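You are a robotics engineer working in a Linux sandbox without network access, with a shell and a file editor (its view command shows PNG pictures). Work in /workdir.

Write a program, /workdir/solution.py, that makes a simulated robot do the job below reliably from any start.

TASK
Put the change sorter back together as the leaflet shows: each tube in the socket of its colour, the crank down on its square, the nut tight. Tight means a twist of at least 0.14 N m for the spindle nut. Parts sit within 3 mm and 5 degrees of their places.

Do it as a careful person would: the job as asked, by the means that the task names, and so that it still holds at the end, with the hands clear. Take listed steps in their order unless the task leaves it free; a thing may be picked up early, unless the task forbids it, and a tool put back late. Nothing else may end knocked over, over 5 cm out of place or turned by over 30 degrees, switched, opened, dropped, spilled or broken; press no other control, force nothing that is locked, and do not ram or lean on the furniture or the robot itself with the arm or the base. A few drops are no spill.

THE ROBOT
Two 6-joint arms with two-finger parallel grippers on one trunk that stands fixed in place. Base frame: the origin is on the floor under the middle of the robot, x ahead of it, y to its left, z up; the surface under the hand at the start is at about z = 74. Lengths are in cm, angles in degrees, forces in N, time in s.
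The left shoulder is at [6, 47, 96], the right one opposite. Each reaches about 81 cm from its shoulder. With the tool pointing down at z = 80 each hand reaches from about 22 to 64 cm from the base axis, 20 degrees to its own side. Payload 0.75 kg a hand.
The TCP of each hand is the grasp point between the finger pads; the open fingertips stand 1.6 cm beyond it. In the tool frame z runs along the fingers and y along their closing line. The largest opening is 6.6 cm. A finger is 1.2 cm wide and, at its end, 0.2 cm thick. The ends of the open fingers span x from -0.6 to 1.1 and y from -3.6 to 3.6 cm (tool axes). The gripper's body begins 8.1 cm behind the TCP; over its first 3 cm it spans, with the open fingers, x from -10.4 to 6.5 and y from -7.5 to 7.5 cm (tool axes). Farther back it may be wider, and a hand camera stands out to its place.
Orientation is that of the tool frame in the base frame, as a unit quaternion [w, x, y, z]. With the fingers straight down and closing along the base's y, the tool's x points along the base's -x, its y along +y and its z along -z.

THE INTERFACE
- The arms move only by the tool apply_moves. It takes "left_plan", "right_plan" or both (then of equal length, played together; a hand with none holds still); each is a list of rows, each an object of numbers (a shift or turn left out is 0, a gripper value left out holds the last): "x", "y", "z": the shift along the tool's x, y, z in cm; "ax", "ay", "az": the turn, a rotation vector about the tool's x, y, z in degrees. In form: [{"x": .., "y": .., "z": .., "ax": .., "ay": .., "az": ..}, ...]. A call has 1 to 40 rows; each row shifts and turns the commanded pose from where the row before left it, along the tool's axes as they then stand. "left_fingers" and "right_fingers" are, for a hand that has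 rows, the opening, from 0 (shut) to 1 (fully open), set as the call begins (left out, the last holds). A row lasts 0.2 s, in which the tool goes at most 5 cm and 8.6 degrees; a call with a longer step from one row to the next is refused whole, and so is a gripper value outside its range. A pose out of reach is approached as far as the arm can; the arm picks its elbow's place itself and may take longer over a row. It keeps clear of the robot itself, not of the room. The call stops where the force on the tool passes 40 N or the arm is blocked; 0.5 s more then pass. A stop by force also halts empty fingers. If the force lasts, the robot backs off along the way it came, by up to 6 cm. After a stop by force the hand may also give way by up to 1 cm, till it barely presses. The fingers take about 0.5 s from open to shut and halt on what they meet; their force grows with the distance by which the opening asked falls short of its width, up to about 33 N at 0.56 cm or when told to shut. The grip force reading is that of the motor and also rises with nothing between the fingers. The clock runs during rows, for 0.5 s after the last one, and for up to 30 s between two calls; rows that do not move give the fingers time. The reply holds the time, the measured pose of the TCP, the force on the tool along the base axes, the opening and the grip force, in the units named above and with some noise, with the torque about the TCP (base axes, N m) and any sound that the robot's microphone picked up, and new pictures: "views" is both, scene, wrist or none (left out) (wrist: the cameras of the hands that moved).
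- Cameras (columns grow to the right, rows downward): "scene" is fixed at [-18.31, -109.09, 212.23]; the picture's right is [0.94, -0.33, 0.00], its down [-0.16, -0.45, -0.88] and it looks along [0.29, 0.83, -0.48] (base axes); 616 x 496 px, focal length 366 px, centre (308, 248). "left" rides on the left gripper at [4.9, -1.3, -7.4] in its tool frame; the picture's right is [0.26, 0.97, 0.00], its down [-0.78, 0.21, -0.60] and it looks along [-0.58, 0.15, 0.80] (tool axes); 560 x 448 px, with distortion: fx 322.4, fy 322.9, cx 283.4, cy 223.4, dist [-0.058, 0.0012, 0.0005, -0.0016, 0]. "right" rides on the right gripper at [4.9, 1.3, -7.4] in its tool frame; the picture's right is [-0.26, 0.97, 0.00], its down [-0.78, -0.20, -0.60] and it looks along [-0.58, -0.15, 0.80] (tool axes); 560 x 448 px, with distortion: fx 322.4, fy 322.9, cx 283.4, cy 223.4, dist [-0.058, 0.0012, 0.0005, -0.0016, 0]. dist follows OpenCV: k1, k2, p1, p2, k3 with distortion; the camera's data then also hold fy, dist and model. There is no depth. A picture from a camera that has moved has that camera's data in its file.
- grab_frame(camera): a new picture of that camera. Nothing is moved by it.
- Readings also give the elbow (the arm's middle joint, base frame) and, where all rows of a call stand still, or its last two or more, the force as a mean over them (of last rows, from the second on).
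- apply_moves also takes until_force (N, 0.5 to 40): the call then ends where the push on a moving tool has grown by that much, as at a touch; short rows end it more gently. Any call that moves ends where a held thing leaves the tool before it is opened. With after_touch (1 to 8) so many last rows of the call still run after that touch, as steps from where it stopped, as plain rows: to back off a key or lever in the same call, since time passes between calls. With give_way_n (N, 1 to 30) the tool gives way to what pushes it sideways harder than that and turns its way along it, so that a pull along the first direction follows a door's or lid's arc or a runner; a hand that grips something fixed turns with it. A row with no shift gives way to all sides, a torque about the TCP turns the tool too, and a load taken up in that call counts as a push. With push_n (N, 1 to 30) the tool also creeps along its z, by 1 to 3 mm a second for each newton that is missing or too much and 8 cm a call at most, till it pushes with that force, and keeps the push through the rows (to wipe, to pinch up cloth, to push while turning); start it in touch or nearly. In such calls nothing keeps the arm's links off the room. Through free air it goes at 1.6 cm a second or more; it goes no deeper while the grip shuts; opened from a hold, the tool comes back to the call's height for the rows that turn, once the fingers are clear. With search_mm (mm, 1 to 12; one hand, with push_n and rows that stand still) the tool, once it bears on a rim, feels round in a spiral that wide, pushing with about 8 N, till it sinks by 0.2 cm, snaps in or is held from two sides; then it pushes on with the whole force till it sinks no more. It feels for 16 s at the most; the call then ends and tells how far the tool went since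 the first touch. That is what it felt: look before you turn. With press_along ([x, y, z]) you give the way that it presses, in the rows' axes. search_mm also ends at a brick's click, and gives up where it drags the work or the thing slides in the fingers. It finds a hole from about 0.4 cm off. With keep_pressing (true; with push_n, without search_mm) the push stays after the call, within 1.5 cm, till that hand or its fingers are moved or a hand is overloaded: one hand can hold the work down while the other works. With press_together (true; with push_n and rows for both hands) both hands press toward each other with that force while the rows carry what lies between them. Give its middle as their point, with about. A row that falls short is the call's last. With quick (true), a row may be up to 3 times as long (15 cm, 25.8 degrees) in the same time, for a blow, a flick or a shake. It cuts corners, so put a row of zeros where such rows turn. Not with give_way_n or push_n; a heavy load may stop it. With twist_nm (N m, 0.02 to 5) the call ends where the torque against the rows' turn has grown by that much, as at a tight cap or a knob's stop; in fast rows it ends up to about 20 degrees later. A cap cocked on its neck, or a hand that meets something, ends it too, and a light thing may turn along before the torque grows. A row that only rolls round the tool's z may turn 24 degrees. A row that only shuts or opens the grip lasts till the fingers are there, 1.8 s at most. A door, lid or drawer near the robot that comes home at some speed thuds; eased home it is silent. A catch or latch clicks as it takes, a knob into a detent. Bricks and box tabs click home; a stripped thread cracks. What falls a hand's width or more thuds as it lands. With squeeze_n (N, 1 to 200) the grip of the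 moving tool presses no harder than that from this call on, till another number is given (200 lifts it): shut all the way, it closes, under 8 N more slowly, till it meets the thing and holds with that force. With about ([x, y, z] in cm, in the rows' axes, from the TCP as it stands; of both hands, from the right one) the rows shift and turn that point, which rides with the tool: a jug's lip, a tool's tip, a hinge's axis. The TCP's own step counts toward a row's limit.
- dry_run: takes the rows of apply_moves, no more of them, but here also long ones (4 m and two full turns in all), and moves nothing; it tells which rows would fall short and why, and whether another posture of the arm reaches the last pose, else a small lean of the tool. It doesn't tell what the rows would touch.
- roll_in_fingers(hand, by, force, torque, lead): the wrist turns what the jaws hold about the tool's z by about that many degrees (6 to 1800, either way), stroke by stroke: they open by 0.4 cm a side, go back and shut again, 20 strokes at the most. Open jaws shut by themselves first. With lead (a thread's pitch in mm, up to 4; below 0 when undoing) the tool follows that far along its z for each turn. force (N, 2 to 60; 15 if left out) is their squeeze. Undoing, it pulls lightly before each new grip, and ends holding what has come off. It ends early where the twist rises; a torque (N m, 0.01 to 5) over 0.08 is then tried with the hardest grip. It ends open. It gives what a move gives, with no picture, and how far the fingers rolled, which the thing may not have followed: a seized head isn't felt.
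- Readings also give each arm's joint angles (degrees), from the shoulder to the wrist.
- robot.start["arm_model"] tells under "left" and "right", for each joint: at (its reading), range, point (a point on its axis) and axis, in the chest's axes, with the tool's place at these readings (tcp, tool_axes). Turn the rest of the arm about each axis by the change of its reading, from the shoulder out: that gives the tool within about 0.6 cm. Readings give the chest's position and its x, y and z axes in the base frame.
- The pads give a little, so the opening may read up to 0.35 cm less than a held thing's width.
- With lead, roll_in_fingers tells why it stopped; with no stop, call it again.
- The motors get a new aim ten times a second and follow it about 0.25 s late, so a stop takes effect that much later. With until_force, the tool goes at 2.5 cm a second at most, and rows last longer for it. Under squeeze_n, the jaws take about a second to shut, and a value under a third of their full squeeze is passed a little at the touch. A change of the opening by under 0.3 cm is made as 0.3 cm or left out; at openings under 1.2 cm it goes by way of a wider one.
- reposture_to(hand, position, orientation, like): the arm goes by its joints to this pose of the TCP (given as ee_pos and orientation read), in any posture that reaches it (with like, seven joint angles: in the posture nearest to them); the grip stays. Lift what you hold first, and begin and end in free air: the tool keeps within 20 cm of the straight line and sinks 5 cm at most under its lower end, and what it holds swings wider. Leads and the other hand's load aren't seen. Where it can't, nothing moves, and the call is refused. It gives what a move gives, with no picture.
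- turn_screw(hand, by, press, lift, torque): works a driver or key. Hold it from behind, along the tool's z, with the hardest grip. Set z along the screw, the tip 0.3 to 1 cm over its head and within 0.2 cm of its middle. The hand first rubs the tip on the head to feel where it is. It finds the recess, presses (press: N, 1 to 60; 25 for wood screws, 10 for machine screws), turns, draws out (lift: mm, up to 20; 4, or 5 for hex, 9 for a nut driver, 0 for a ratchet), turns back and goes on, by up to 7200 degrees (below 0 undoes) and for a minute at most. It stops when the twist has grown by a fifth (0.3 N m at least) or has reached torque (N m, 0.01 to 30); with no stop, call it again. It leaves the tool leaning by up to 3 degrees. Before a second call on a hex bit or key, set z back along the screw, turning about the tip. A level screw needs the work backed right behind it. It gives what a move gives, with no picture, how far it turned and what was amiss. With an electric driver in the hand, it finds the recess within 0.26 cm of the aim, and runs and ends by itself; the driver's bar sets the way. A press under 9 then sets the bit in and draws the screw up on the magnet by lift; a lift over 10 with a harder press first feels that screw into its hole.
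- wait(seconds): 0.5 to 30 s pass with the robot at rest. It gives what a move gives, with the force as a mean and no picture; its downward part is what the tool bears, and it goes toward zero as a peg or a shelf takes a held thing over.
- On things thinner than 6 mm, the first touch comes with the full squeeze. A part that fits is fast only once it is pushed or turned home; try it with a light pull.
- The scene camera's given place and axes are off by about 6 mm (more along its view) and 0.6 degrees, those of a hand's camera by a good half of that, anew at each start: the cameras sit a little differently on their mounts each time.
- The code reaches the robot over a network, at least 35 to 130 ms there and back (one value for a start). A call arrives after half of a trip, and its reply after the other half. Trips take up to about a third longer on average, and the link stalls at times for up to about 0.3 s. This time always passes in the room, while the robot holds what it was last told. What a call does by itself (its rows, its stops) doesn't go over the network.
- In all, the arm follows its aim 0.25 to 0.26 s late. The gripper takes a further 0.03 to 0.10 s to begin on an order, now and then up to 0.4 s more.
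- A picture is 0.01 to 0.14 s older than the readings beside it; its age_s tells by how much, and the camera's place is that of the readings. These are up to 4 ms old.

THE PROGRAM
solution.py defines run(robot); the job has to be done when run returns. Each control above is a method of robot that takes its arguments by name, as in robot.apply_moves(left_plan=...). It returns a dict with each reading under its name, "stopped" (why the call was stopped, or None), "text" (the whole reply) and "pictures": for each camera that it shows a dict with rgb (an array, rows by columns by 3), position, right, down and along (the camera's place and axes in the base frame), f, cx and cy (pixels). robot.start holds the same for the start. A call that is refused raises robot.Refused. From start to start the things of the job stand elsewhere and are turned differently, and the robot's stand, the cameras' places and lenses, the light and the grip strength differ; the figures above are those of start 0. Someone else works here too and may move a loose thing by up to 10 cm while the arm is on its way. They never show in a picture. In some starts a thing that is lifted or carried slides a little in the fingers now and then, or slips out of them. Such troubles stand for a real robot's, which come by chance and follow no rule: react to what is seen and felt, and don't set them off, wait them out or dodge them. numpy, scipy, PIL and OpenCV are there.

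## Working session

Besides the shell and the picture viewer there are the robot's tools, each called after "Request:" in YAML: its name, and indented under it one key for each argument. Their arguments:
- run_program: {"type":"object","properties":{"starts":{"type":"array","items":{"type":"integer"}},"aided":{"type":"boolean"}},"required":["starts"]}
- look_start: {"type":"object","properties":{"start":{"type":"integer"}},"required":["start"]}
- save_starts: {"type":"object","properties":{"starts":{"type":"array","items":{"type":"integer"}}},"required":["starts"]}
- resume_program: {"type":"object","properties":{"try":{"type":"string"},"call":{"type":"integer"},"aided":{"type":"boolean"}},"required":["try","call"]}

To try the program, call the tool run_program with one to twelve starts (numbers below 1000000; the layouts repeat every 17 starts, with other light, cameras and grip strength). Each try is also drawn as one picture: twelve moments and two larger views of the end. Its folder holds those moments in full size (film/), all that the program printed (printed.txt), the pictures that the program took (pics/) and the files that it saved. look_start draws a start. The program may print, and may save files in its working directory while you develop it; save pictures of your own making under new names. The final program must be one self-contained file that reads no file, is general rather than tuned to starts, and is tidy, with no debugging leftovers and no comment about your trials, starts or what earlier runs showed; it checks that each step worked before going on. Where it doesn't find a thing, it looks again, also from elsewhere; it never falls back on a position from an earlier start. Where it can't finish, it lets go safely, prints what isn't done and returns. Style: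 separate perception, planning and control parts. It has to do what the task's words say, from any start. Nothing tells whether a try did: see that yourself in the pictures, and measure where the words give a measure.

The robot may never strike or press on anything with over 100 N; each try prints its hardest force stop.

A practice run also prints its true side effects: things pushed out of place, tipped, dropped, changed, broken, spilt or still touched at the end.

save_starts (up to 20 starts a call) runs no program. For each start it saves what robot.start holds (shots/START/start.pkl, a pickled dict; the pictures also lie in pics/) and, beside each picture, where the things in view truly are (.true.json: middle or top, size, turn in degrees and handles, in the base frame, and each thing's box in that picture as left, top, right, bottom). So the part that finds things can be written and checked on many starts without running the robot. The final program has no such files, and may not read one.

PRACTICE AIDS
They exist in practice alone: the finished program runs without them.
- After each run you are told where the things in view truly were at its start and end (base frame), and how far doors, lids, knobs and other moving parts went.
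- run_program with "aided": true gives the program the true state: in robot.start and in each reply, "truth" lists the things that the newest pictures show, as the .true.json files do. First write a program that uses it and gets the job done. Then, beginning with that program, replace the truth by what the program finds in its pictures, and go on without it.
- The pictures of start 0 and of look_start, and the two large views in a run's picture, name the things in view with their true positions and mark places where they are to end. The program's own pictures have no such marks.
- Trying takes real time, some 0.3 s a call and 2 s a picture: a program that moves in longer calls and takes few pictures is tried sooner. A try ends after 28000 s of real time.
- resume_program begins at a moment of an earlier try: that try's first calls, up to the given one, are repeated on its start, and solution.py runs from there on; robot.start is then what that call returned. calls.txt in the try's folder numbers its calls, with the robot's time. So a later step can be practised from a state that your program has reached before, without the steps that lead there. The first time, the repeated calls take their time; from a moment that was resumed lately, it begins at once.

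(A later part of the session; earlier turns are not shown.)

```bash
cd /workdir; cat -n src/b_parts.py; cat -n src/f_control.py
```

```text
     1	
     2	# =============================================================================
     3	# Models of the parts
     4	# =============================================================================
     5	# Each part's frame has its origin on the underside and z up. On the base, x runs
     6	# along the row of sockets and -y is the front.
     7	
     8	ANY, GLASS, TEAL, GREEN, RED, BLUE, ORANGE, YELLOW, CREAM, BLACK, BRASS, WOOD, STEEL = range(13)
     9	
    10	FEET, PLATE_TOP, POST_TOP, TOWER_TOP, LUG_TOP = 0.22, 1.97, 9.74, 11.75, 12.44
    11	SOCKET_Y, SOCKET_TOP, SLOT_Y = -5.31, 3.0, -7.905
    12	SPINDLE, SPINDLE_TOP = (0, 1.73), 19.0
    13	PIN_X, PIN_TOP = 8.41, 11.0
    14	TUBE_HEIGHT, TUBE_RINGS = 7.48, (2.4, 4.4, 6.4)
    15	STAND_FLOOR, STRIP_LEVEL = 0.4, 7.0
    16	BOWL_FLOOR, HUB_TOP, SQUARE_TOP = 0.43, 4.57, 5.37
    17	KNOB_X, CRANK_PLAY = 5.64, 9.0
    18	# Colour, place of the socket along the row, and radius of each tube.
    19	TUBES = {'quarter tube': (ORANGE, 5.60, 1.455), 'dime tube': (GREEN, -5.60, 1.135),
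    20	         'nickel tube': (BLUE, 1.71, 1.30), 'penny tube': (RED, -2.00, 1.19)}
    21	ROUND = 15          # the step of the turns that are tried for a round part
    22	FALLEN = 55         # the lean beyond which a part does not settle on its foot
    23	
    24	# pose: the tool in the part's frame; width: of the part between the pads;
    25	# opening: of the fingers on the way in; cost: how much it is to be avoided;
    26	# hinge: a frame on the part's opposite edge, with x along it and z towards the hand.
    27	Grasp = namedtuple('Grasp', 'pose width opening cost hinge', defaults=[np.eye(4)])
    28	# Pairs of points, facing along the normals, at the first of which a channel of the picture reads higher.
    29	Marks = namedtuple('Marks', 'channel higher lower normals')
    30	TINT, SATURATION, BRIGHTNESS = range(3)
    31	# For a part that has fallen over. grasps: more of them; sides: the turns about x at which it can lie;
    32	# tilts: those from which it settles on its foot.
    33	Righting = namedtuple('Righting', 'grasps sides tilts', defaults=[(), (), (0, 20, -20, 35, -35, 50, -50)])
    34	# symmetry: the turn about z that leaves the part the same; key: a colour to seek it by, and
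    35	# where on the part, give or take, its middle lies; patch: how much of it shows, in square cm;
    36	# swivel: how far it may turn about z as the fingers shut on it; marks: what tells its ends apart.
    37	Part = namedtuple('Part', 'shape symmetry key patch grasps swivel marks righting',
    38	                  defaults=[(), 0, (), Righting()])
    39	
    40	
    41	def pinches(point, heading, width, opening, depth, cost=0.0, steepest=50):
    42	    """Grasps that close across the heading and lean along it, with the point on the pads."""
    43	    grasps = []
    44	    for way, lean in product((0, 180), range(-steepest, steepest + 1, 5)):
    45	        if abs(lean) > 20 or lean % 10 == 0:
    46	            pose = (shift(*point) @ turn('z', heading + way) @ turn('y', -lean) @ DOWN
    47	                    @ shift(-0.2 * depth, 0, -depth))
    48	            grasps.append(Grasp(pose, width, opening, cost + (lean / 30) ** 2 + 0.3 * (lean < 0)))
    49	    return grasps
    50	
    51	
    52	def fan(frame, leans, width, opening, depth):
    53	    """Grasps that close along the y of a frame, at its origin, and lean from its z."""
    54	    return [Grasp(frame @ turn('y', lean) @ turn('z', way) @ DOWN @ shift(-0.2 * depth, 0, -depth), width, opening, 2)
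    55	            for lean, way in product(leans, (0, 180))]
    56	
    57	
    58	def base_part():
    59	    pieces = [Box((-9.5, 9.5), (-9.0, 9.0), (FEET, PLATE_TOP), TEAL, 0.49),
    60	              Box((-3.38, 3.38), (-2.6, 8.42), (1.37, TOWER_TOP), TEAL, 0.4),
    61	              Ring(SPINDLE, 0, 0.39, (TOWER_TOP - 0.3, 18.87), STEEL, 0.25)]
    62	    for colour, x, radius in TUBES.values():
    63	        pieces.append(Ring((x, SOCKET_Y), radius + 0.07, radius + 0.36, (PLATE_TOP, SOCKET_TOP), colour, 0))
    64	    for side in (-1, 1):
    65	        post = (1.67, POST_TOP)
    66	        pieces += [Box((side * 0.91, side * 1.5), (7.24, 8.32), (TOWER_TOP - 0.3, LUG_TOP), TEAL, 0.08),
    67	                   Box((side * 7.73, side * 8.27), (-7.66, -4.21), post, TEAL),
    68	                   Box((side * 7.73, side * 8.27), (-8.79, -8.15), post, TEAL),
    69	                   Box((side * 8.27, side * 9.11), (-8.79, -4.21), post, TEAL),
    70	                   Ring((side * PIN_X, SOCKET_Y + 0.02), 0, 0.305, (POST_TOP - 0.2, 10.87), STEEL, 0.2)]
    71	    return Part(Shape(0.45, *pieces), 360, (TEAL, (0, 0.5, 4.5), 3.5), 380)
    72	
    73	
    74	def tube_part(colour, radius):
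    75	    shape = Shape(0.25, Ring((0, 0), 0, radius, (0, TUBE_HEIGHT), colour, 0.04),
    76	                  Hole((0, 0), radius - 0.2, TUBE_HEIGHT))
    77	    grasps = pinches((0, 0, TUBE_HEIGHT - 0.7), 0, 2 * radius, 2 * radius + 2.2, 0.8, steepest=70)
    78	    farthest = pinches((0, 0, TUBE_HEIGHT - 0.4), 0, 2 * radius, 2 * radius + 2.2, 1.15, 4, 65)
    79	    grasps += [grasp for grasp in farthest if lean_of(grasp.pose @ DOWN) > 50]
    80	    radial, up = turn('z', np.arange(0, 360, 20))[:, :3, 0], np.array([0, 0, 1])
    81	    marks = [Marks(SATURATION, radius * radial + (TUBE_HEIGHT - level) * up, radius * radial + level * up, radial)
    82	             for level in TUBE_RINGS]
    83	    marks.append(Marks(BRIGHTNESS, (radius - 0.1) * radial + TUBE_HEIGHT * up, 0.3 * radial + TUBE_HEIGHT * up, up))
    84	    spares = [grasp for level in (1.0, 3.0, 5.0, 6.5) for grasp in
    85	              fan(shift(z=level) @ turn('z', 90), range(30, 181, 15), 2 * radius, 2 * radius + 1.8, 0.8)]
    86	    return Part(shape, ROUND, (colour, (0, 0, TUBE_HEIGHT / 2), 0.8), 14, grasps, 0, marks,
    87	                Righting(spares, (90, -90), (0,)))
    88	
    89	
    90	def stand_part():
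    91	    blocks = [Box((x * 4.71, x * 6.27), (y * 0.275, y * 1.03), (0.25, 2.15), WOOD)
    92	              for x, y in product((-1, 1), repeat=2)]
    93	    plate = Box((-7.5, 7.5), (-2.97, 2.97), (0, 0.35), WOOD)
    94	    return Part(Shape(0.3, plate, *blocks), 180, (WOOD, (0, 0, 0.5), 1.5), 70)
    95	
    96	
    97	def shield_part():
    98	    shape = Shape(0.25, Box((-8.2, 8.2), (-0.19, 0.19), (6.42, 7.61), BLACK),
    99	                  Box((-8.2, 8.2), (-0.19, 0.19), (0, 6.42), GLASS, 0))
   100	    grasps = [grasp for x in (0, -2, 2, -4, 4, -5.5, 5.5)
   101	              for grasp in pinches((x, 0, STRIP_LEVEL), 0, 0.4, 3.2, 0.5, (x / 4) ** 2, 70)]
   102	    rim = np.array([(x, 0, 0) for x in range(-7, 8)] + [(x, 0, z) for x in (-8.2, 8.2) for z in range(1, 6)])
   103	    outward = np.where(rim[:, 2:] > 0, np.sign(rim) * [0.7, 0, 0], [0, 0, -0.7])
   104	    marks = [Marks(TINT, rim - outward, rim + outward, np.array([0, side, 0])) for side in (-1, 1)]
   105	    spares = [grasp for x in (0, -2.5, 2.5, -5, 5, -7, 7)
   106	              for grasp in pinches((x, 0, STRIP_LEVEL), 0, 0.4, 2.4, 0.9, 2 + (x / 4) ** 2, 50)]
   107	    for (angle, half), x in product(((180, 3.8), (90, 8.2), (-90, 8.2)), (-3, 0, 3)):
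   108	        hinge = shift(z=3.8) @ turn('y', angle) @ shift(z=-half)
   109	        spares += [grasp._replace(pose=hinge @ grasp.pose, hinge=hinge)
   110	                   for grasp in pinches((x, 0, 2 * half - 0.9), 0, 0.4, 2.4, 0.9, 6, 45)]
   111	    return Part(shape, 180, (BLACK, (0, 0, STRIP_LEVEL), 1.5), 14, grasps, 0, marks, Righting(spares))
   112	
   113	
   114	def rail_part():
   115	    holes = [Hole((x, 0.83), radius - 0.205, 0.47) for _, x, radius in TUBES.values()]
   116	    holes += [Hole((side * PIN_X, 0.83), 0.37, 0.47) for side in (-1, 1)]
   117	    shape = Shape(0.3, Box((-9.1, 9.1), (-2.57, 2.57), (0, 0.47), STEEL),
   118	                  Box((-9.1, 9.1), (-2.57, -2.21), (0.45, 1.6), YELLOW),
   119	                  Box((-9.1, 9.1), (2.29, 2.57), (0.37, 1.29), STEEL), *holes)
   120	    grasps = [grasp for x in (0, -2.5, 2.5, -5, 5)
   121	              for grasp in pinches((x, -2.39, 1.2), 0, 0.36, 2.2, 1.1, (x / 4) ** 2)]
   122	    spares = []
   123	    for side, height in ((-1, 1.6), (1, 1.29)):
   124	        wall = shift(0, 2.4 * side, height / 2) @ turn('x', -90 * side)
   125	        spares += fan(wall, range(-45, 46, 15), height, height + 2, 0.6)
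   126	    return Part(shape, 360, (YELLOW, (0, -2.39, 1.2), 1.5), 14, grasps, righting=Righting(spares, (90, -90)))
   127	
   128	
   129	def bowl_part():
   130	    spout = [Box((-1.53, 1.53), (-7.44, -7.16), (0, 1.34), RED),
   131	             Box((-1.43, 1.43), (-7.34, -5.0), (0, 0.3), RED, 0)]
   132	    spout += [Box((side * 1.26, side * 1.53), (-7.44, -5.0), (0, 1.34), RED) for side in (-1, 1)]
   133	    shape = Shape(0.3, Ring((0, 0), 4.915, 5.25, (0, 3.8), CREAM, 0.04),
   134	                  Ring((0, 0), 0.476, 5.0, (0, BOWL_FLOOR), CREAM, 0),
   135	                  Box((-0.79, 0.79), (5.0, 6.6), (0, 0.45), CREAM), *spout)
   136	    grasps = [grasp for angle in range(0, 360, 15)
   137	              for grasp in pinches(turn('z', angle)[:3, :3] @ [5.08, 0, 2.8], angle + 90, 0.34, 2.6, 0.6)]
   138	    lip = np.array([(x, -7.3, 1.34) for x in (-1.4, -0.5, 0.5, 1.4)])
   139	    marks = [Marks(SATURATION, lip, lip * [0, 0.5, 0.3], np.array([0, 0, 1]))]
   140	    spares = fan(shift(0, -6.7, 0.7) @ turn('z', -90), range(90, 181, 10), 3.06, 5.0, 0.6)
   141	    return Part(shape, 360, (CREAM, (0, 0, 2.2), 1.2), 95, grasps, 3, marks, Righting(spares, (180,)))
   142	
   143	
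   144	def disc_part():
   145	    shape = Shape(0.22, Ring((0, 0), 0, 4.6, (0, 0.41), BLACK),
   146	                  Ring((0, 0), 0, 1.52, (0.2, HUB_TOP), BLACK),
   147	                  Box((-0.9, 0.9), (-0.9, 0.9), (HUB_TOP - 0.2, SQUARE_TOP), STEEL),
   148	                  Hole((0, 0), 0.47, SQUARE_TOP))
   149	    grasps = [grasp for heading in range(0, 90, ROUND)
   150	              for grasp in pinches((0, 0, 3.6), heading, 3.05, 5.2, 0.6, steepest=60)]
   151	    spares = [grasp for heading in range(0, 90, ROUND) for grasp in
   152	              fan(turn('z', heading) @ shift(0, 4.0, 0.2) @ turn('x', -90), range(-40, 41, 20), 0.41, 2.6, 0.5)]
   153	    return Part(shape, 90, (BLACK, (0, 0, 0.8), 1.2), 60, grasps, 3, righting=Righting(spares))
   154	
   155	
   156	def crank_part():
   157	    frame = [box for side in (-1, 1)
   158	             for box in (Box((side * 0.99, side * 1.6), (-1.6, 1.6), (0, 0.78), STEEL),
   159	                         Box((-0.99, 0.99), (side * 0.99, side * 1.6), (0, 0.78), STEEL))]
   160	    shape = Shape(0.2, Box((1.6, 6.42), (-0.59, 0.59), (0, 0.75), STEEL),
   161	                  Ring((KNOB_X, 0), 0, 0.69, (0.75, 3.12), RED, 0.08),
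   162	                  Ring((-3.1, 0), 0, 1.57, (0, 0.79), STEEL), *frame)
   163	    spares = fan(shift(KNOB_X, 0, 2.1) @ turn('z', 90), range(-130, 131, 10), 1.38, 3.2, 1.0)
   164	    for side in (-1, 1):
   165	        spares += fan(shift(0, 1.1 * side, 0.39) @ turn('x', -90 * side), range(-50, 51, 10), 0.78, 2.8, 0.9)
   166	    return Part(shape, 360, (RED, (KNOB_X, 0, 2.0), 0.4), 3, pinches((0, 0, 0.5), 0, 3.2, 5.0, 1.25),
   167	                righting=Righting(spares, (111, -111)))
   168	
   169	
   170	def nut_part():
   171	    shape = Shape(0.14, Ring((0, 0), 0.45, 1.4, (0.1, 1.3), BRASS))
   172	    grasps = pinches((0, 0, 1.0), 0, 2.8, 4.6, 1.1, steepest=70)
   173	    spares = fan(shift(z=0.7) @ turn('z', 90), range(50, 181, 10), 2.8, 4.6, 1.1)
   174	    return Part(shape, ROUND, (BRASS, (0, 0, 0.9), 0.4), 7, grasps, righting=Righting(spares, (90, -90, 180)))
   175	
   176	
   177	# Those that a picture shows most surely come first.
   178	PARTS = {'base': base_part(), 'bowl': bowl_part(), 'disc': disc_part(), 'rail': rail_part(),
   179	         **{name: tube_part(colour, radius) for name, (colour, _, radius) in TUBES.items()},
   180	         'stand': stand_part(), 'shield': shield_part(), 'nut': nut_part(), 'crank': crank_part()}
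   181	FINGERTIP_PUSHES = pinches((0, 0, 0.7), 0, 0, 0, 1.6)
   182	KNOB_GRASPS = [grasp for heading in range(0, 180, ROUND)
   183	               for grasp in pinches((KNOB_X, 0, 2.4), heading, 1.38, 3.4, 1.1, steepest=60)]
   184	
   185	# Where a part may catch on its way down. height: above its place; corners: where on its underside;
   186	# tilt: how far its near side is dipped to find the way in; swing: how far it is turned to and fro.
   187	Ledge = namedtuple('Ledge', 'height corners tilt swing', defaults=[[(0, 0)], 0, 0])
   188	# host: what takes the part; pose: its place in the host's frame; turns: the turn about z between
   189	# equal places; slide: the last stretch, which it may go by itself; thread: how far down it is screwed from there;
   190	# stance: how the part is tilted in that place; awkwardness: what each of the equal places costs later on.
   191	Seat = namedtuple('Seat', 'host pose turns ledges slide thread stance awkwardness', defaults=[(), 0, 0, np.eye(4), 0])
   192	DISC_LEVEL = TOWER_TOP + BOWL_FLOOR
   193	THREAD_TOP, THREAD_LENGTH, THREAD_PITCH = 18.57, 0.76, 0.125
   194	SQUARE, SHIELD_ENDS = list(product((-1, 1), repeat=2)), [(-8.2, 0), (8.2, 0)]
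   195	STAND_SEAT = Seat('stand', shift(z=STAND_FLOOR), 180, [Ledge(1.75, SHIELD_ENDS, 5)])
   196	# In the leaflet's order.
   197	SEATS = {
   198	    **{name: Seat('base', shift(x, SOCKET_Y, PLATE_TOP), ROUND, [Ledge(SOCKET_TOP - PLATE_TOP, SQUARE, 6)])
   199	       for name, (_, x, _) in TUBES.items()},
   200	    'shield': Seat('base', shift(0, SLOT_Y, PLATE_TOP), 180, [Ledge(POST_TOP - PLATE_TOP, SHIELD_ENDS, 5)], 1.0),
   201	    'rail': Seat('base', shift(0, SOCKET_Y - 0.81, POST_TOP), 360,
   202	                 [Ledge(PIN_TOP - POST_TOP, [(-PIN_X, 0.83), (PIN_X, 0.83)])]),
   203	    'bowl': Seat('base', shift(*SPINDLE, TOWER_TOP), 360,
   204	                 [Ledge(SPINDLE_TOP - TOWER_TOP), Ledge(THREAD_TOP - TOWER_TOP),
   205	                  Ledge(LUG_TOP - TOWER_TOP, [(0, 6)], swing=2)]),
   206	    'disc': Seat('base', shift(*SPINDLE, DISC_LEVEL), ROUND, [Ledge(SPINDLE_TOP - DISC_LEVEL)]),
   207	    'crank': Seat('disc', shift(z=HUB_TOP), 90, [Ledge(SQUARE_TOP - HUB_TOP, SQUARE, -5)]),
   208	    'nut': Seat('base', shift(*SPINDLE, THREAD_TOP), 5, [Ledge(SPINDLE_TOP - THREAD_TOP)], thread=THREAD_LENGTH),
   209	}
     1	
     2	
     3	# =============================================================================
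     4	# Control
     5	# =============================================================================
     6	
     7	HARDEST = 200       # the squeeze that sets the fingers no limit
     8	
     9	
    10	class Trouble(Exception):
    11	    """A step did not go as planned, and may be tried again."""
    12	
    13	
    14	class Defeat(Exception):
    15	    """The job cannot be finished."""
    16	
    17	
    18	class Arm:
    19	    """Drives one soft arm in joint angles, making up for its sag and its friction."""
    20	
    21	    SAG = np.array([0, 1.3, 0.5, 0, 0, 0])
    22	    FRICTION = np.array([0.25, 0.3, 0.3, 0.2, 0.25, 0.2])
    23	    LOADED_FRICTION = np.array([0, 0.5, 0.25, 0, 0, 0])
    24	    MOST_LAG = np.array([1.0, 0.4])
    25	    COMMAND_LOW = np.array([-174, -103, 15, -174, -104, -174])
    26	    COMMAND_HIGH = np.array([174, 69.8, 177, 174, 125, 174])
    27	
    28	    def __init__(self, robot, hand, on_reply):
    29	        self.robot, self.hand, self.on_reply = robot, hand, on_reply
    30	        self.nominal = Linkage(hand)
    31	        # By joint: what its sag and its friction differ from the model, and the covariance of the two.
    32	        self.lags = np.zeros((6, 2))
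    33	        self.lag_spread = np.tile(np.diag([0.3, 0.15]) ** 2, (6, 1, 1))
    34	        self.reply, self.opening = robot.start, robot.start[hand + '_gripper_width']
    35	        self.command = self.joints = read_joints(hand, robot.start)
    36	
    37	    def note(self, reply):
    38	        self.reply, self.joints = reply, read_joints(self.hand, reply)
    39	        self.opening = reply[self.hand + '_gripper_width']
    40	        self.on_reply(reply)
    41	
    42	    def _command_for(self, joints, heading=0):
    43	        loads = joint_loads(joints)
    44	        sag = self.SAG * loads + self.lags[:, 0]
    45	        friction = self.FRICTION + self.LOADED_FRICTION * np.abs(loads) + self.lags[:, 1]
    46	        return np.clip(joints - sag + friction * heading, self.COMMAND_LOW, self.COMMAND_HIGH)
    47	
    48	    def _learn(self, start, goal, heading):
    49	        """Corrects each moved joint's sag and friction by where it came to rest."""
    50	        travel, miss, stretch = np.abs(goal - start), self.joints - goal, self.nominal.stretch(goal)
    51	        # A nearly straight arm stops short of stretching out, which tells nothing about its joints.
    52	        miss -= np.interp(goal[2], [40, 55], [1, 0]) * (miss @ stretch) * stretch
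    53	        self.lag_spread += np.diag([0.2, 0.06]) ** 2 * min(travel[:5].max() / 40 + 0.004, 1)
    54	        for joint in np.flatnonzero(np.abs(heading) == 1):
    55	            row, spread = np.array([1, -heading[joint]]), self.lag_spread[joint]
    56	            gain = spread @ row / (row @ spread @ row + 0.17 ** 2)
    57	            lags = self.lags[joint] + gain * np.clip(miss[joint], -1, 1)
    58	            self.lags[joint] = np.clip(lags, -self.MOST_LAG, self.MOST_LAG)
    59	            self.lag_spread[joint] -= np.outer(gain, row @ spread)
    60	
    61	    def take_over(self):
    62	        """Sets the commanded pose outright, to where it holds the arm as it stands."""
    63	        self.command = self._command_for(self.joints)
    64	        pose = self.nominal.tool(self.command)
    65	        orientation = np.roll(Rotation.from_matrix(pose[:3, :3]).as_quat(), 1)
    66	        try:
    67	            self.note(self.robot.reposture_to(hand=self.hand, position=pose[:3, 3].tolist(),
    68	                                              orientation=orientation.tolist()))
    69	        except self.robot.Refused:
    70	            self.command = self.joints
    71	
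    72	    def _rows_to(self, command):
    73	        """Rows from the last commanded pose to this one."""
    74	        rows = []
    75	        for joints in self.nominal.line(self.command, command, 4.8, 8.3):
    76	            twist = pose_twist(inverse(self.nominal.tool(self.command)) @ self.nominal.tool(joints))
    77	            values = np.r_[twist[:3], np.degrees(twist[3:])].tolist()
    78	            rows.append(dict(zip(('x', 'y', 'z', 'ax', 'ay', 'az'), values)))
    79	            self.command = joints
    80	        return rows
    81	
    82	    def _send(self, rows, **options):
    83	        for first in range(0, len(rows), 40):
    84	            last = first + 40 >= len(rows)
    85	            chosen = {key: value for key, value in options.items() if last or key != 'views'}
    86	            try:
    87	                self.note(self.robot.apply_moves(**{self.hand + '_plan': rows[first:first + 40]}, **chosen))
    88	                stop = self.reply['stopped'] or ('out of reach' in self.reply['text'] and 'a row fell short')
    89	            except self.robot.Refused as refusal:
    90	                stop = refusal
    91	            if stop:
    92	                self.take_over()
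    93	                raise Trouble(f'the {self.hand} arm was stopped ({stop})')
    94	
    95	    def follow(self, path, dwell=1, learn=True, relax=True, **options):
    96	        """Moves through these joint angles, one to a row, then eases off so that no joint creeps on."""
    97	        start, rows, heading = self.joints, [], np.zeros(6)
    98	        for previous, joints in zip([start, *path], path):
    99	            heading = np.clip(heading + (joints - previous) / 0.12, -1, 1)
   100	            rows += self._rows_to(self._command_for(joints, heading))
   101	        rows += [{}] * dwell
   102	        if relax:
   103	            rows += self._rows_to(self._command_for(path[-1]))
   104	        self._send(rows, **options)
   105	        if learn:
   106	            self._learn(start, path[-1], heading)
   107	
   108	    def hold(self, rows=1, **options):
   109	        """Stands still for some rows."""
   110	        self._send([{}] * rows, **options)
   111	
   112	    def set_fingers(self, opening, **options):
   113	        self.hold(3, **{self.hand + '_fingers': min(opening / FULL_OPENING, 1.0)}, **options)
   114	
   115	    def shut(self, squeeze=HARDEST):
   116	        self.set_fingers(0, squeeze_n=squeeze)
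   117	
   118	    def twist(self):
   119	        """The torque about the vertical on the tool, with the joints' friction in it."""
   120	        return self.reply[self.hand + '_wrist_torque'][2]
```

```bash
cd /workdir; cat -n src/h_delivery.py; cat -n src/i_tightening.py
```

```text
     1	
     2	
     3	# =============================================================================
     4	# Control: setting a part into its seat
     5	# =============================================================================
     6	
     7	def grasp_on(world, name):
     8	    """The grasp by which a part is now held."""
     9	    hand = world.holders[name]
    10	    return Grasp(world.pose(hand, name), world.openings[hand], FULL_OPENING, 0)
    11	
    12	
    13	class Station:
    14	    """A hand at work on a part over its seat, with the other camera watching. Heights count from the seat."""
    15	
    16	    def __init__(self, bench, name, seat, grasps):
    17	        """Chooses the best of each hand's grasps, and of the seat's equal places."""
    18	        self.bench, self.world, self.name, self.seat = bench, bench.world, name, seat
    19	        choices = []
    20	        for hand, options in grasps.items():
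    21	            costs, spans = seat_costs(self.world.linkages[hand], options, self.world.pose(seat.host), seat,
    22	                                      bench.obstacles(without=[name]), leeway=0.3)
    23	            choices += [(costs[i, j], hand, options[i], spans[i, j], j) for i, j in enumerate(costs.argmin(1))]
    24	        self.cost, self.hand, self.grasp, self.span, index = min(choices, key=lambda choice: choice[0] + choice[2].cost)
    25	        self.place = equivalents(seat.pose, seat.turns)[index]
    26	        self.arm, self.linkage = bench.arms[self.hand], self.world.linkages[self.hand]
    27	        self.cameras = (self.hand,) if seat.host == 'table' else HANDS
    28	        note('station', name, seat.host, self.hand, self.cost, self.span)
    29	
    30	    def frame(self):
    31	        return self.world.pose(self.seat.host) @ self.place
    32	
    33	    def grip(self):
    34	        """The pose of the tool in the part's frame."""
    35	        return self.grasp.pose
    36	
    37	    def tool_at(self, height, aside=np.eye(4)):
    38	        """The pose of the tool that holds the part at this height, and so far from over its place."""
    39	        return self.frame() @ shift(z=height) @ aside @ self.seat.stance @ self.grip()
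    40	
    41	    def offset(self):
    42	        """The part's pose, seen from its place."""
    43	        return inverse(self.frame()) @ self.world.pose(self.name) @ inverse(self.seat.stance)
    44	
    45	    def height(self):
    46	        return self.offset()[2, 3]
    47	
    48	    def ahead(self):
    49	        """Postures that the arm is going to take."""
    50	        low = self.tool_at(self.seat.slide, turn('z', -np.arange(0, self.span + 1, 15)))
    51	        return self.linkage.solve(np.array([self.tool_at(rise_over(self.seat)), *low, *(low @ shift(z=-APPROACH))]))
    52	
    53	    def watch(self):
    54	        """Brings the other camera to where it sees the seat and the part, most of all its outer ends."""
    55	        if self.seat.host == 'table':
    56	            return
    57	        own, base = PARTS[self.name].shape.samples, self.bench.points_on('base', 90)
    58	        radii = np.linalg.norm(own[:, :2], axis=1)
    59	        own = own[self.bench.random.choice(len(own), 50, p=radii ** 8 / (radii ** 8).sum())]
    60	        own = transform(self.frame() @ shift(z=self.seat.ledges[-1].height + 0.5), own)
    61	        nearness = 1 / (3 + np.linalg.norm(base - self.frame()[:3, 3], axis=1)) ** 2
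    62	        weights = np.r_[np.full(len(own), 1 / len(own)), nearness / nearness.sum()]
    63	        self.bench.view(OTHER_HAND[self.hand], np.vstack([own, base]), weights, SIDE_VIEW,
    64	                        self.world.pose(self.hand + ' camera')[:3, 3], ahead=self.ahead())
    65	
    66	    def look(self, slide):
    67	        """Looks at the part and the base, which a slide of that length may have nudged."""
    68	        self.world.loosen('base', on_table(slide / 3, slide))
    69	        self.bench.look(*self.cameras)
    70	        if self.bench.vision.misses['base'] >= 2:
    71	            raise Trouble('the base is not where it was')
    72	
    73	
    74	class Delivery(Station):
    75	    """Takes a held part to a seat and sets it in."""
    76	
    77	    # The way onto a ledge: the share of the lead, the height over it, the share of the tilt, the press in N.
    78	    LANDING = [(1, 0.2, 1, 0), (1, 0, 1, 0), (0.3, -0.05, 1, 0.4), (-0.3, -0.1, 1, 0.7),
    79	               (-1.2, -0.15, 1, 0.9), (-0.6, -0.2, 0.5, 0.9), (0, -0.3, 0, 0.8)]
    80	    LEAD = 0.17
    81	    TRIES = 8
    82	
    83	    def __init__(self, bench, name, seat):
    84	        super().__init__(bench, name, seat, {bench.world.holders[name]: [grasp_on(bench.world, name)]})
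    85	
    86	    def grip(self):
    87	        return self.world.pose(self.hand, self.name)
    88	
    89	    def is_past(self, ledge):
    90	        corners = transform(self.offset(), np.pad(ledge.corners, [(0, 0), (0, 1)]))
    91	        return corners[:, 2].max() < ledge.height - 0.25
    92	
    93	    def look(self, slide):
    94	        """Looks at the part, which may have slid that far in the fingers."""
    95	        self.world.loosen(self.name, self.world.play(self.name, slide, slide / 4))
    96	        super().look(slide)
    97	
    98	    def pressing(self, tool, force):
    99	        """Joint angles at which the tool presses the part down with this force."""
   100	        joints = self.bench.reach(self.hand, tool)
   101	        return joints + force * self.linkage.bend(joints, self.world.pose(self.name)[:3, 3])
   102	
   103	    def approach(self):
   104	        """Carries the part over its seat and brings the other camera to watch."""
   105	        bench, hover = self.bench, rise_over(self.seat)
   106	        stops = self.linkage.solve(np.array([self.tool_at(hover + rise) for rise in np.arange(HOVER, 11)]))
   107	        room = bench.obstacles(without=[self.name]).arm_clearance(self.linkage, stops, bench.carried(self.hand))
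   108	        bench.make_way(self.hand, self.ahead())
   109	        best = (np.minimum(room, OPEN_ROOM + 0.3) - 9 * (joint_margin(stops) < 0)).argmax()
   110	        if not bench.travel(self.hand, stops[best]):
   111	            raise Trouble(f'no way to the seat of the {self.name}')
   112	        self.watch()
   113	        self.look(0.1)
   114	        bench.glide(self.hand, self.tool_at(hover))
   115	        self.look(0.03)
   116	
   117	    def lower(self, height):
   118	        """Lets the part down along its guides, a stretch at a time."""
   119	        while self.height() > height + 2.4:
   120	            before = self.height()
   121	            self.bench.glide(self.hand, self.tool_at(max(before - 2.4, height + 1.0)), 0.5, learn=False)
   122	            self.look(0.08)
   123	            note('lower', self.name, pose_twist(self.offset()))
   124	            if self.height() > before - 0.3:
   125	                raise Trouble(f'the {self.name} jams')
   126	
   127	    def land(self, ledge):
   128	        """Feels the part past a ledge: its low edge goes in first and is drawn against its side."""
   129	        bench, turns = self.bench, self.seat.turns
   130	        ways = turn('z', np.arange(turns / 2, 360, turns))[:, :3, 0]
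   131	        outward = ways[(ways @ inverse(self.frame())[:3] @ np.r_[SHOULDER[self.hand], 1]).argmin()] * (ledge.tilt != 0)
   132	        for attempt in range(self.TRIES):
   133	            stray = twist_pose(bench.random.normal(size=6) * min(attempt, 4) * [0.035, 0.035, 0, 0, 0, 0.006])
   134	
   135	            def tool(lead, rise, tilt):
   136	                swing = lead * ledge.swing * (-1) ** attempt
   137	                turning = tilt * ledge.tilt * np.cross(outward, [0, 0, 1]) + [0, 0, swing]
   138	                aside = twist_pose(np.r_[lead * self.LEAD * outward, np.radians(turning)])
   139	                return self.tool_at(ledge.height + rise, stray @ aside)
   140	
   141	            bench.settle(self.hand, tool(1, 0.5, 1), 0.15, self.world.pose(self.name, self.hand)[:3, 3], 2)
   142	            note('aimed', self.name, pose_twist(self.offset()))
   143	            self.arm.follow([self.pressing(tool(*row[:3]), row[3]) for row in self.LANDING], learn=False)
   144	            self.look(0.08)
   145	            note('landed', self.name, attempt, pose_twist(self.offset()), self.height() - ledge.height, self.is_past(ledge))
   146	            if self.is_past(ledge):
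   147	                return
   148	            self.rise_to(ledge.height + 0.8)
   149	            self.look(0.05)
   150	        raise Trouble(f'the {self.name} does not go in')
   151	
   152	    def insert(self):
   153	        """Takes the part past each ledge and down to its seat."""
   154	        for ledge in self.seat.ledges:
   155	            if not self.is_past(ledge):
   156	                self.lower(ledge.height)
   157	                self.land(ledge)
   158	        self.lower(self.seat.slide)
   159	        home = self.tool_at(min(self.seat.slide, self.height()))
   160	        self.arm.follow([*self.bench.line_to(self.hand, home, 0.5), self.pressing(home, 0.6)], learn=False)
   161	        note('home', self.name, pose_twist(self.offset()))
   162	        if self.seat.thread:
   163	            self.start_thread()
   164	
   165	    def start_thread(self):
   166	        """Gives the nut a first stroke, pressing it down, and tries with a light pull whether it has caught."""
   167	        self.arm.shut(8)
   168	        turns = turn('z', -np.linspace(0, self.span, int(self.span / 4)))
   169	        self.arm.follow([self.pressing(tool, 1.5) for tool in self.tool_at(0, turns)], learn=False)
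   170	        sunk = self.height() < -0.35
   171	        self.bench.glide(self.hand, self.tool_at(0.8, turns[-1]), 0.4, learn=False)
   172	        self.look(0.15)
   173	        note('pulled', pose_twist(self.offset()), sunk)
   174	        if self.is_past(self.seat.ledges[0]):
   175	            return self.bench.glide(self.hand, self.tool_at(self.height(), turns[-1]), learn=False)
   176	        if sunk:        # the nut slides over the thread only when it is upside down
   177	            self.rise_to(rise_over(self.seat))
   178	            over = about(PARTS[self.name].shape.centre, turn('x', 180))
   179	            self.world.put(self.name, self.hand, self.world.pose(self.name, self.hand) @ over, covariance(0.1, 2))
   180	        raise Trouble('the thread has not caught')
   181	
   182	    def release(self):
   183	        """Lets go of the part and draws the hand back."""
   184	        self.place = self.place @ turn('z', yaw_of(self.offset()))
   185	        self.arm.set_fingers(release_opening(self.arm.opening) + 0.2)
   186	        self.expect(max(self.height(), 0))
   187	        self.bench.back_off(self.hand)
   188	
   189	    def expect(self, drop=0.0):
   190	        """Takes it that the part has gone into its place from this height."""
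   191	        if self.seat.host == 'table':
   192	            tilt = lean_of(self.seat.stance)
   193	            pose = self.place @ self.seat.stance if tilt > FALLEN else self.place
   194	            self.world.put(self.name, 'table', pose, on_table(0.3 + min(tilt / 50, 1), 3 + min(tilt / 5, 10), pose))
   195	        else:
   196	            self.world.put(self.name, self.seat.host, self.place,
   197	                           covariance((0.05, 0.05, 0.12 + drop / 3), (0.8, 0.8, 2)))
   198	        self.bench.vision.misses[self.name] = 0
   199	
   200	    def rise_to(self, height):
   201	        rise = max(height - self.height(), 0.5)
   202	        self.bench.glide(self.hand, shift(z=rise) @ self.world.pose(self.hand), 0.6, learn=False)
     1	
     2	
     3	# =============================================================================
     4	# Control: turning the nut and the crank
     5	# =============================================================================
     6	
     7	class Turning(Station):
     8	    """A hand that turns a part about the spindle. Angles count clockwise from where its stroke starts."""
     9	
    10	    OPENING, HEADROOM = 4.2, 0.1
    11	
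    12	    def tools(self, angles, lift=0.0):
    13	        """Poses of the tool on the part, at these angles."""
    14	        return self.tool_at(self.height() + self.HEADROOM + lift, turn('z', -np.asarray(angles)))
    15	
    16	    def look(self, slide):
    17	        """Looks at the part, which may have gone down that far, and at what may have turned with it."""
    18	        self.world.loosen(self.name, covariance((0, 0, slide), 0))
    19	        self.world.loosen('disc', covariance(0, (0, 0, 5)))
    20	        self.world.loosen('base', on_table(0.2, 2))
    21	        super().look(slide)
    22	        if self.bench.vision.misses[self.name] >= 2:
    23	            raise Trouble(f'the {self.name} is not on the spindle')
    24	
    25	    def approach(self):
    26	        """Brings the open fingers round the part."""
    27	        bench = self.bench
    28	        bench.make_way(self.hand, self.ahead())
    29	        if not bench.travel(self.hand, self.linkage.solve(self.tools(0) @ shift(z=-APPROACH)), self.OPENING):
    30	            raise Trouble(f'no way to the {self.name}')
    31	        self.watch()
    32	        self.look(0.2)
    33	        bench.glide(self.hand, self.tools(0) @ shift(z=-2.5))
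    34	        self.look(0.1)
    35	        bench.glide(self.hand, self.tools(0), 0.8, learn=False)
    36	
    37	    def take_hold(self, squeeze):
    38	        """Shuts the fingers at the start of the stroke, until they are found to be on the part."""
    39	        for _ in range(3):
    40	            if gap(self.world.pose(self.hand), self.tools(0))[0] > 0.25:
    41	                self.bench.glide(self.hand, self.tools(0), learn=False)
    42	            self.arm.shut(squeeze)
    43	            if -0.35 < self.arm.opening - self.grasp.width < 0.15:
    44	                return
    45	            note('missed', self.name, self.arm.opening)
    46	            self.arm.set_fingers(self.OPENING)
    47	            self.bench.glide(self.hand, self.tools(0, 1.5), 0.5)
    48	            self.look(0.2)
    49	        raise Trouble(f'the fingers miss the {self.name}')
    50	
    51	
    52	class Centring(Turning):
    53	    """Turns the crank by its knob to the middle of its play on the square."""
    54	
    55	    OPENING, SQUEEZE = 3.4, 6
    56	
    57	    def __init__(self, bench):
    58	        seat = Seat('base', bench.world.pose('crank', 'base'), 360, [Ledge(0)])
    59	        super().__init__(bench, 'crank', seat, dict.fromkeys(HANDS, KNOB_GRASPS))
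    60	        if np.isinf(self.cost):
    61	            raise Trouble('no hand can turn the crank')
    62	
    63	    def turn_to(self, angle):
    64	        """Swings the hand to this angle; returns the one at which the crank is then seen."""
    65	        self.bench.glide(self.hand, self.tools(angle), 0.5, learn=False)
    66	        self.look(0)
    67	        note('crank', angle, -yaw_of(self.offset()))
    68	        return -yaw_of(self.offset())
    69	
    70	    def run(self):
    71	        """Takes up the play, so that the disc turns along, and goes back by half of it."""
    72	        self.approach()
    73	        self.take_hold(self.SQUEEZE)
    74	        angle, excess = 2 * CRANK_PLAY, CRANK_PLAY / 2
    75	        middle = self.turn_to(angle) - excess
    76	        for _ in range(3):
    77	            if abs(excess) > 1.5:
    78	                angle -= excess
    79	                excess = self.turn_to(angle) - middle
    80	        self.arm.set_fingers(self.OPENING)
    81	        self.bench.back_off(self.hand)
    82	
    83	
    84	class Tightening(Turning):
    85	    """Turns the nut down in strokes. The pads slip on it, so that the squeeze limits the twist."""
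    86	
    87	    LIGHT_SQUEEZE, FIRM_SQUEEZES = 3, (18, 20, 24, 24, HARDEST, HARDEST, HARDEST)
    88	    WANTED_TWIST, LEAST_TWIST = 0.23, 0.18      # N m, over what the arm's friction gives
    89	    ROUNDS = 40
    90	
    91	    def __init__(self, bench):
    92	        super().__init__(bench, 'nut', SEATS['nut'], dict.fromkeys(HANDS, PARTS['nut'].grasps))
    93	        if np.isinf(self.cost):
    94	            raise Defeat('no hand can turn the nut')
    95	        self.stages = np.arange(8, min(self.span, 56) + 1, 8)
    96	        self.idle_twist = None
    97	
    98	    def remaining(self):
    99	        """How far the nut still has to go down."""
   100	        return self.height() + self.seat.thread
   101	
   102	    def sweep(self, end, lift=0.0, **options):
   103	        """Swings the hand about the spindle to this angle of the stroke; tells if nothing stopped it."""
   104	        start = self.span / 2 - yaw_of(self.grip() @ inverse(self.tools(self.span / 2))
   105	                                       @ self.world.pose(self.hand) @ inverse(self.grip()))
   106	        step = np.interp(180 - lean_of(self.grip()), [0, 45], [7.5, 5])
   107	        angles = np.linspace(start, end, int(abs(end - start) / step) + 2)[1:]
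   108	        path = self.bench.reach(self.hand, self.tools(angles, lift * (angles != end)))
   109	        try:
   110	            self.arm.follow(path, **options)
   111	        except Trouble:
   112	            return False
   113	        return True
   114	
   115	    def swing_back(self):
   116	        """Opens the fingers and takes them back to the start of the stroke."""
   117	        self.arm.set_fingers(self.OPENING)
   118	        if not self.sweep(0, 0.25):
   119	            note('swing back stopped')
   120	            self.look(0.2)
   121	            self.sweep(0, 0.25)
   122	
   123	    def run_down(self):
   124	        """Gives the nut up to a turn with a light squeeze; tells if it is still free to go on.
   125	
   126	        Near the end the strokes are short, since pads that slip far on a stopped nut roll off it.
   127	        """
   128	        before = self.remaining()
   129	        span, wanted = (self.span, before - 0.07) if before > 0.14 else (min(self.span, 70), before + 0.08)
   130	        advance = THREAD_PITCH * span / 360
   131	        count = int(np.clip(wanted / advance, 2, 400 / span))
   132	        for index in range(count):
   133	            self.take_hold(self.LIGHT_SQUEEZE)
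   134	            held = self.sweep(span, learn=False, relax=False) and self.arm.opening > self.grasp.width - 0.35
   135	            self.swing_back()
   136	            note('stroke', held)
   137	            if not held or (count - index) % 2:
   138	                self.look(0.1)
   139	        return self.remaining() > 0.02 and before - self.remaining() > 0.3 * count * advance
   140	
   141	    def feel_centre(self):
   142	        """Takes it that a firm squeeze has drawn the nut midway between the pads."""
   143	        held = self.world.pose('nut', self.hand)
   144	        across = adjoint(held)[1]
   145	        miss = transform(held, PARTS['nut'].shape.centre[None])[0, 1]
   146	        note('centre', miss)
   147	        self.world.loosen('base', on_table(0.1, 0.3))
   148	        self.world.observe(self.hand, 'nut', shift(y=-miss) @ held, np.outer(across, across) / 0.04 ** 2)
   149	
   150	    def twists(self, idle=0.0):
   151	        """Turns the hand stage by stage until its twist is enough, and back; returns the twist at each stage."""
   152	        twists = []
   153	        for angle in self.stages:
   154	            if max(twists, default=0) >= self.WANTED_TWIST or not self.sweep(angle, learn=False, relax=False):
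   155	                break
   156	            twists.append(self.arm.twist() - idle)
   157	        note('twists', np.array([*twists, 0, 0][:9] if len(twists) == 6 else twists), idle)
   158	        self.swing_back()
   159	        return twists or [0]
   160	
   161	    def firm_stroke(self, squeeze):
   162	        """One short stroke with a firm squeeze; returns the greatest twist that the nut took."""
   163	        if self.idle_twist is None:
   164	            self.idle_twist = np.median(self.twists())
   165	        self.take_hold(squeeze)
   166	        self.feel_centre()
   167	        twist = max(self.twists(self.idle_twist))
   168	        self.look(0.15)
   169	        if self.bench.vision.misses['base']:
   170	            raise Trouble('the base has turned with the nut')
   171	        return twist
   172	
   173	    def run(self):
   174	        """Runs the nut down with a light squeeze, and squeezes harder each time it goes no further."""
   175	        self.approach()
   176	        twists, free = [], True
   177	        for _ in range(self.ROUNDS):
   178	            if free:
   179	                free = self.run_down()
   180	            else:
   181	                twists.append(self.firm_stroke(self.FIRM_SQUEEZES[len(twists)]))
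   182	                free = twists[-1] < self.LEAST_TWIST
   183	                if free and self.remaining() > 0.1:
   184	                    twists = []
   185	            note('strokes', free, self.remaining(), np.array(twists))
   186	            if sum(twist >= self.WANTED_TWIST for twist in twists) >= 2 or len(twists) == len(self.FIRM_SQUEEZES):
   187	                break
   188	        self.bench.back_off(self.hand)
   189	        if self.remaining() > 0.2 or max(twists, default=0) < self.LEAST_TWIST:
   190	            raise Trouble('the nut is not tight')
```

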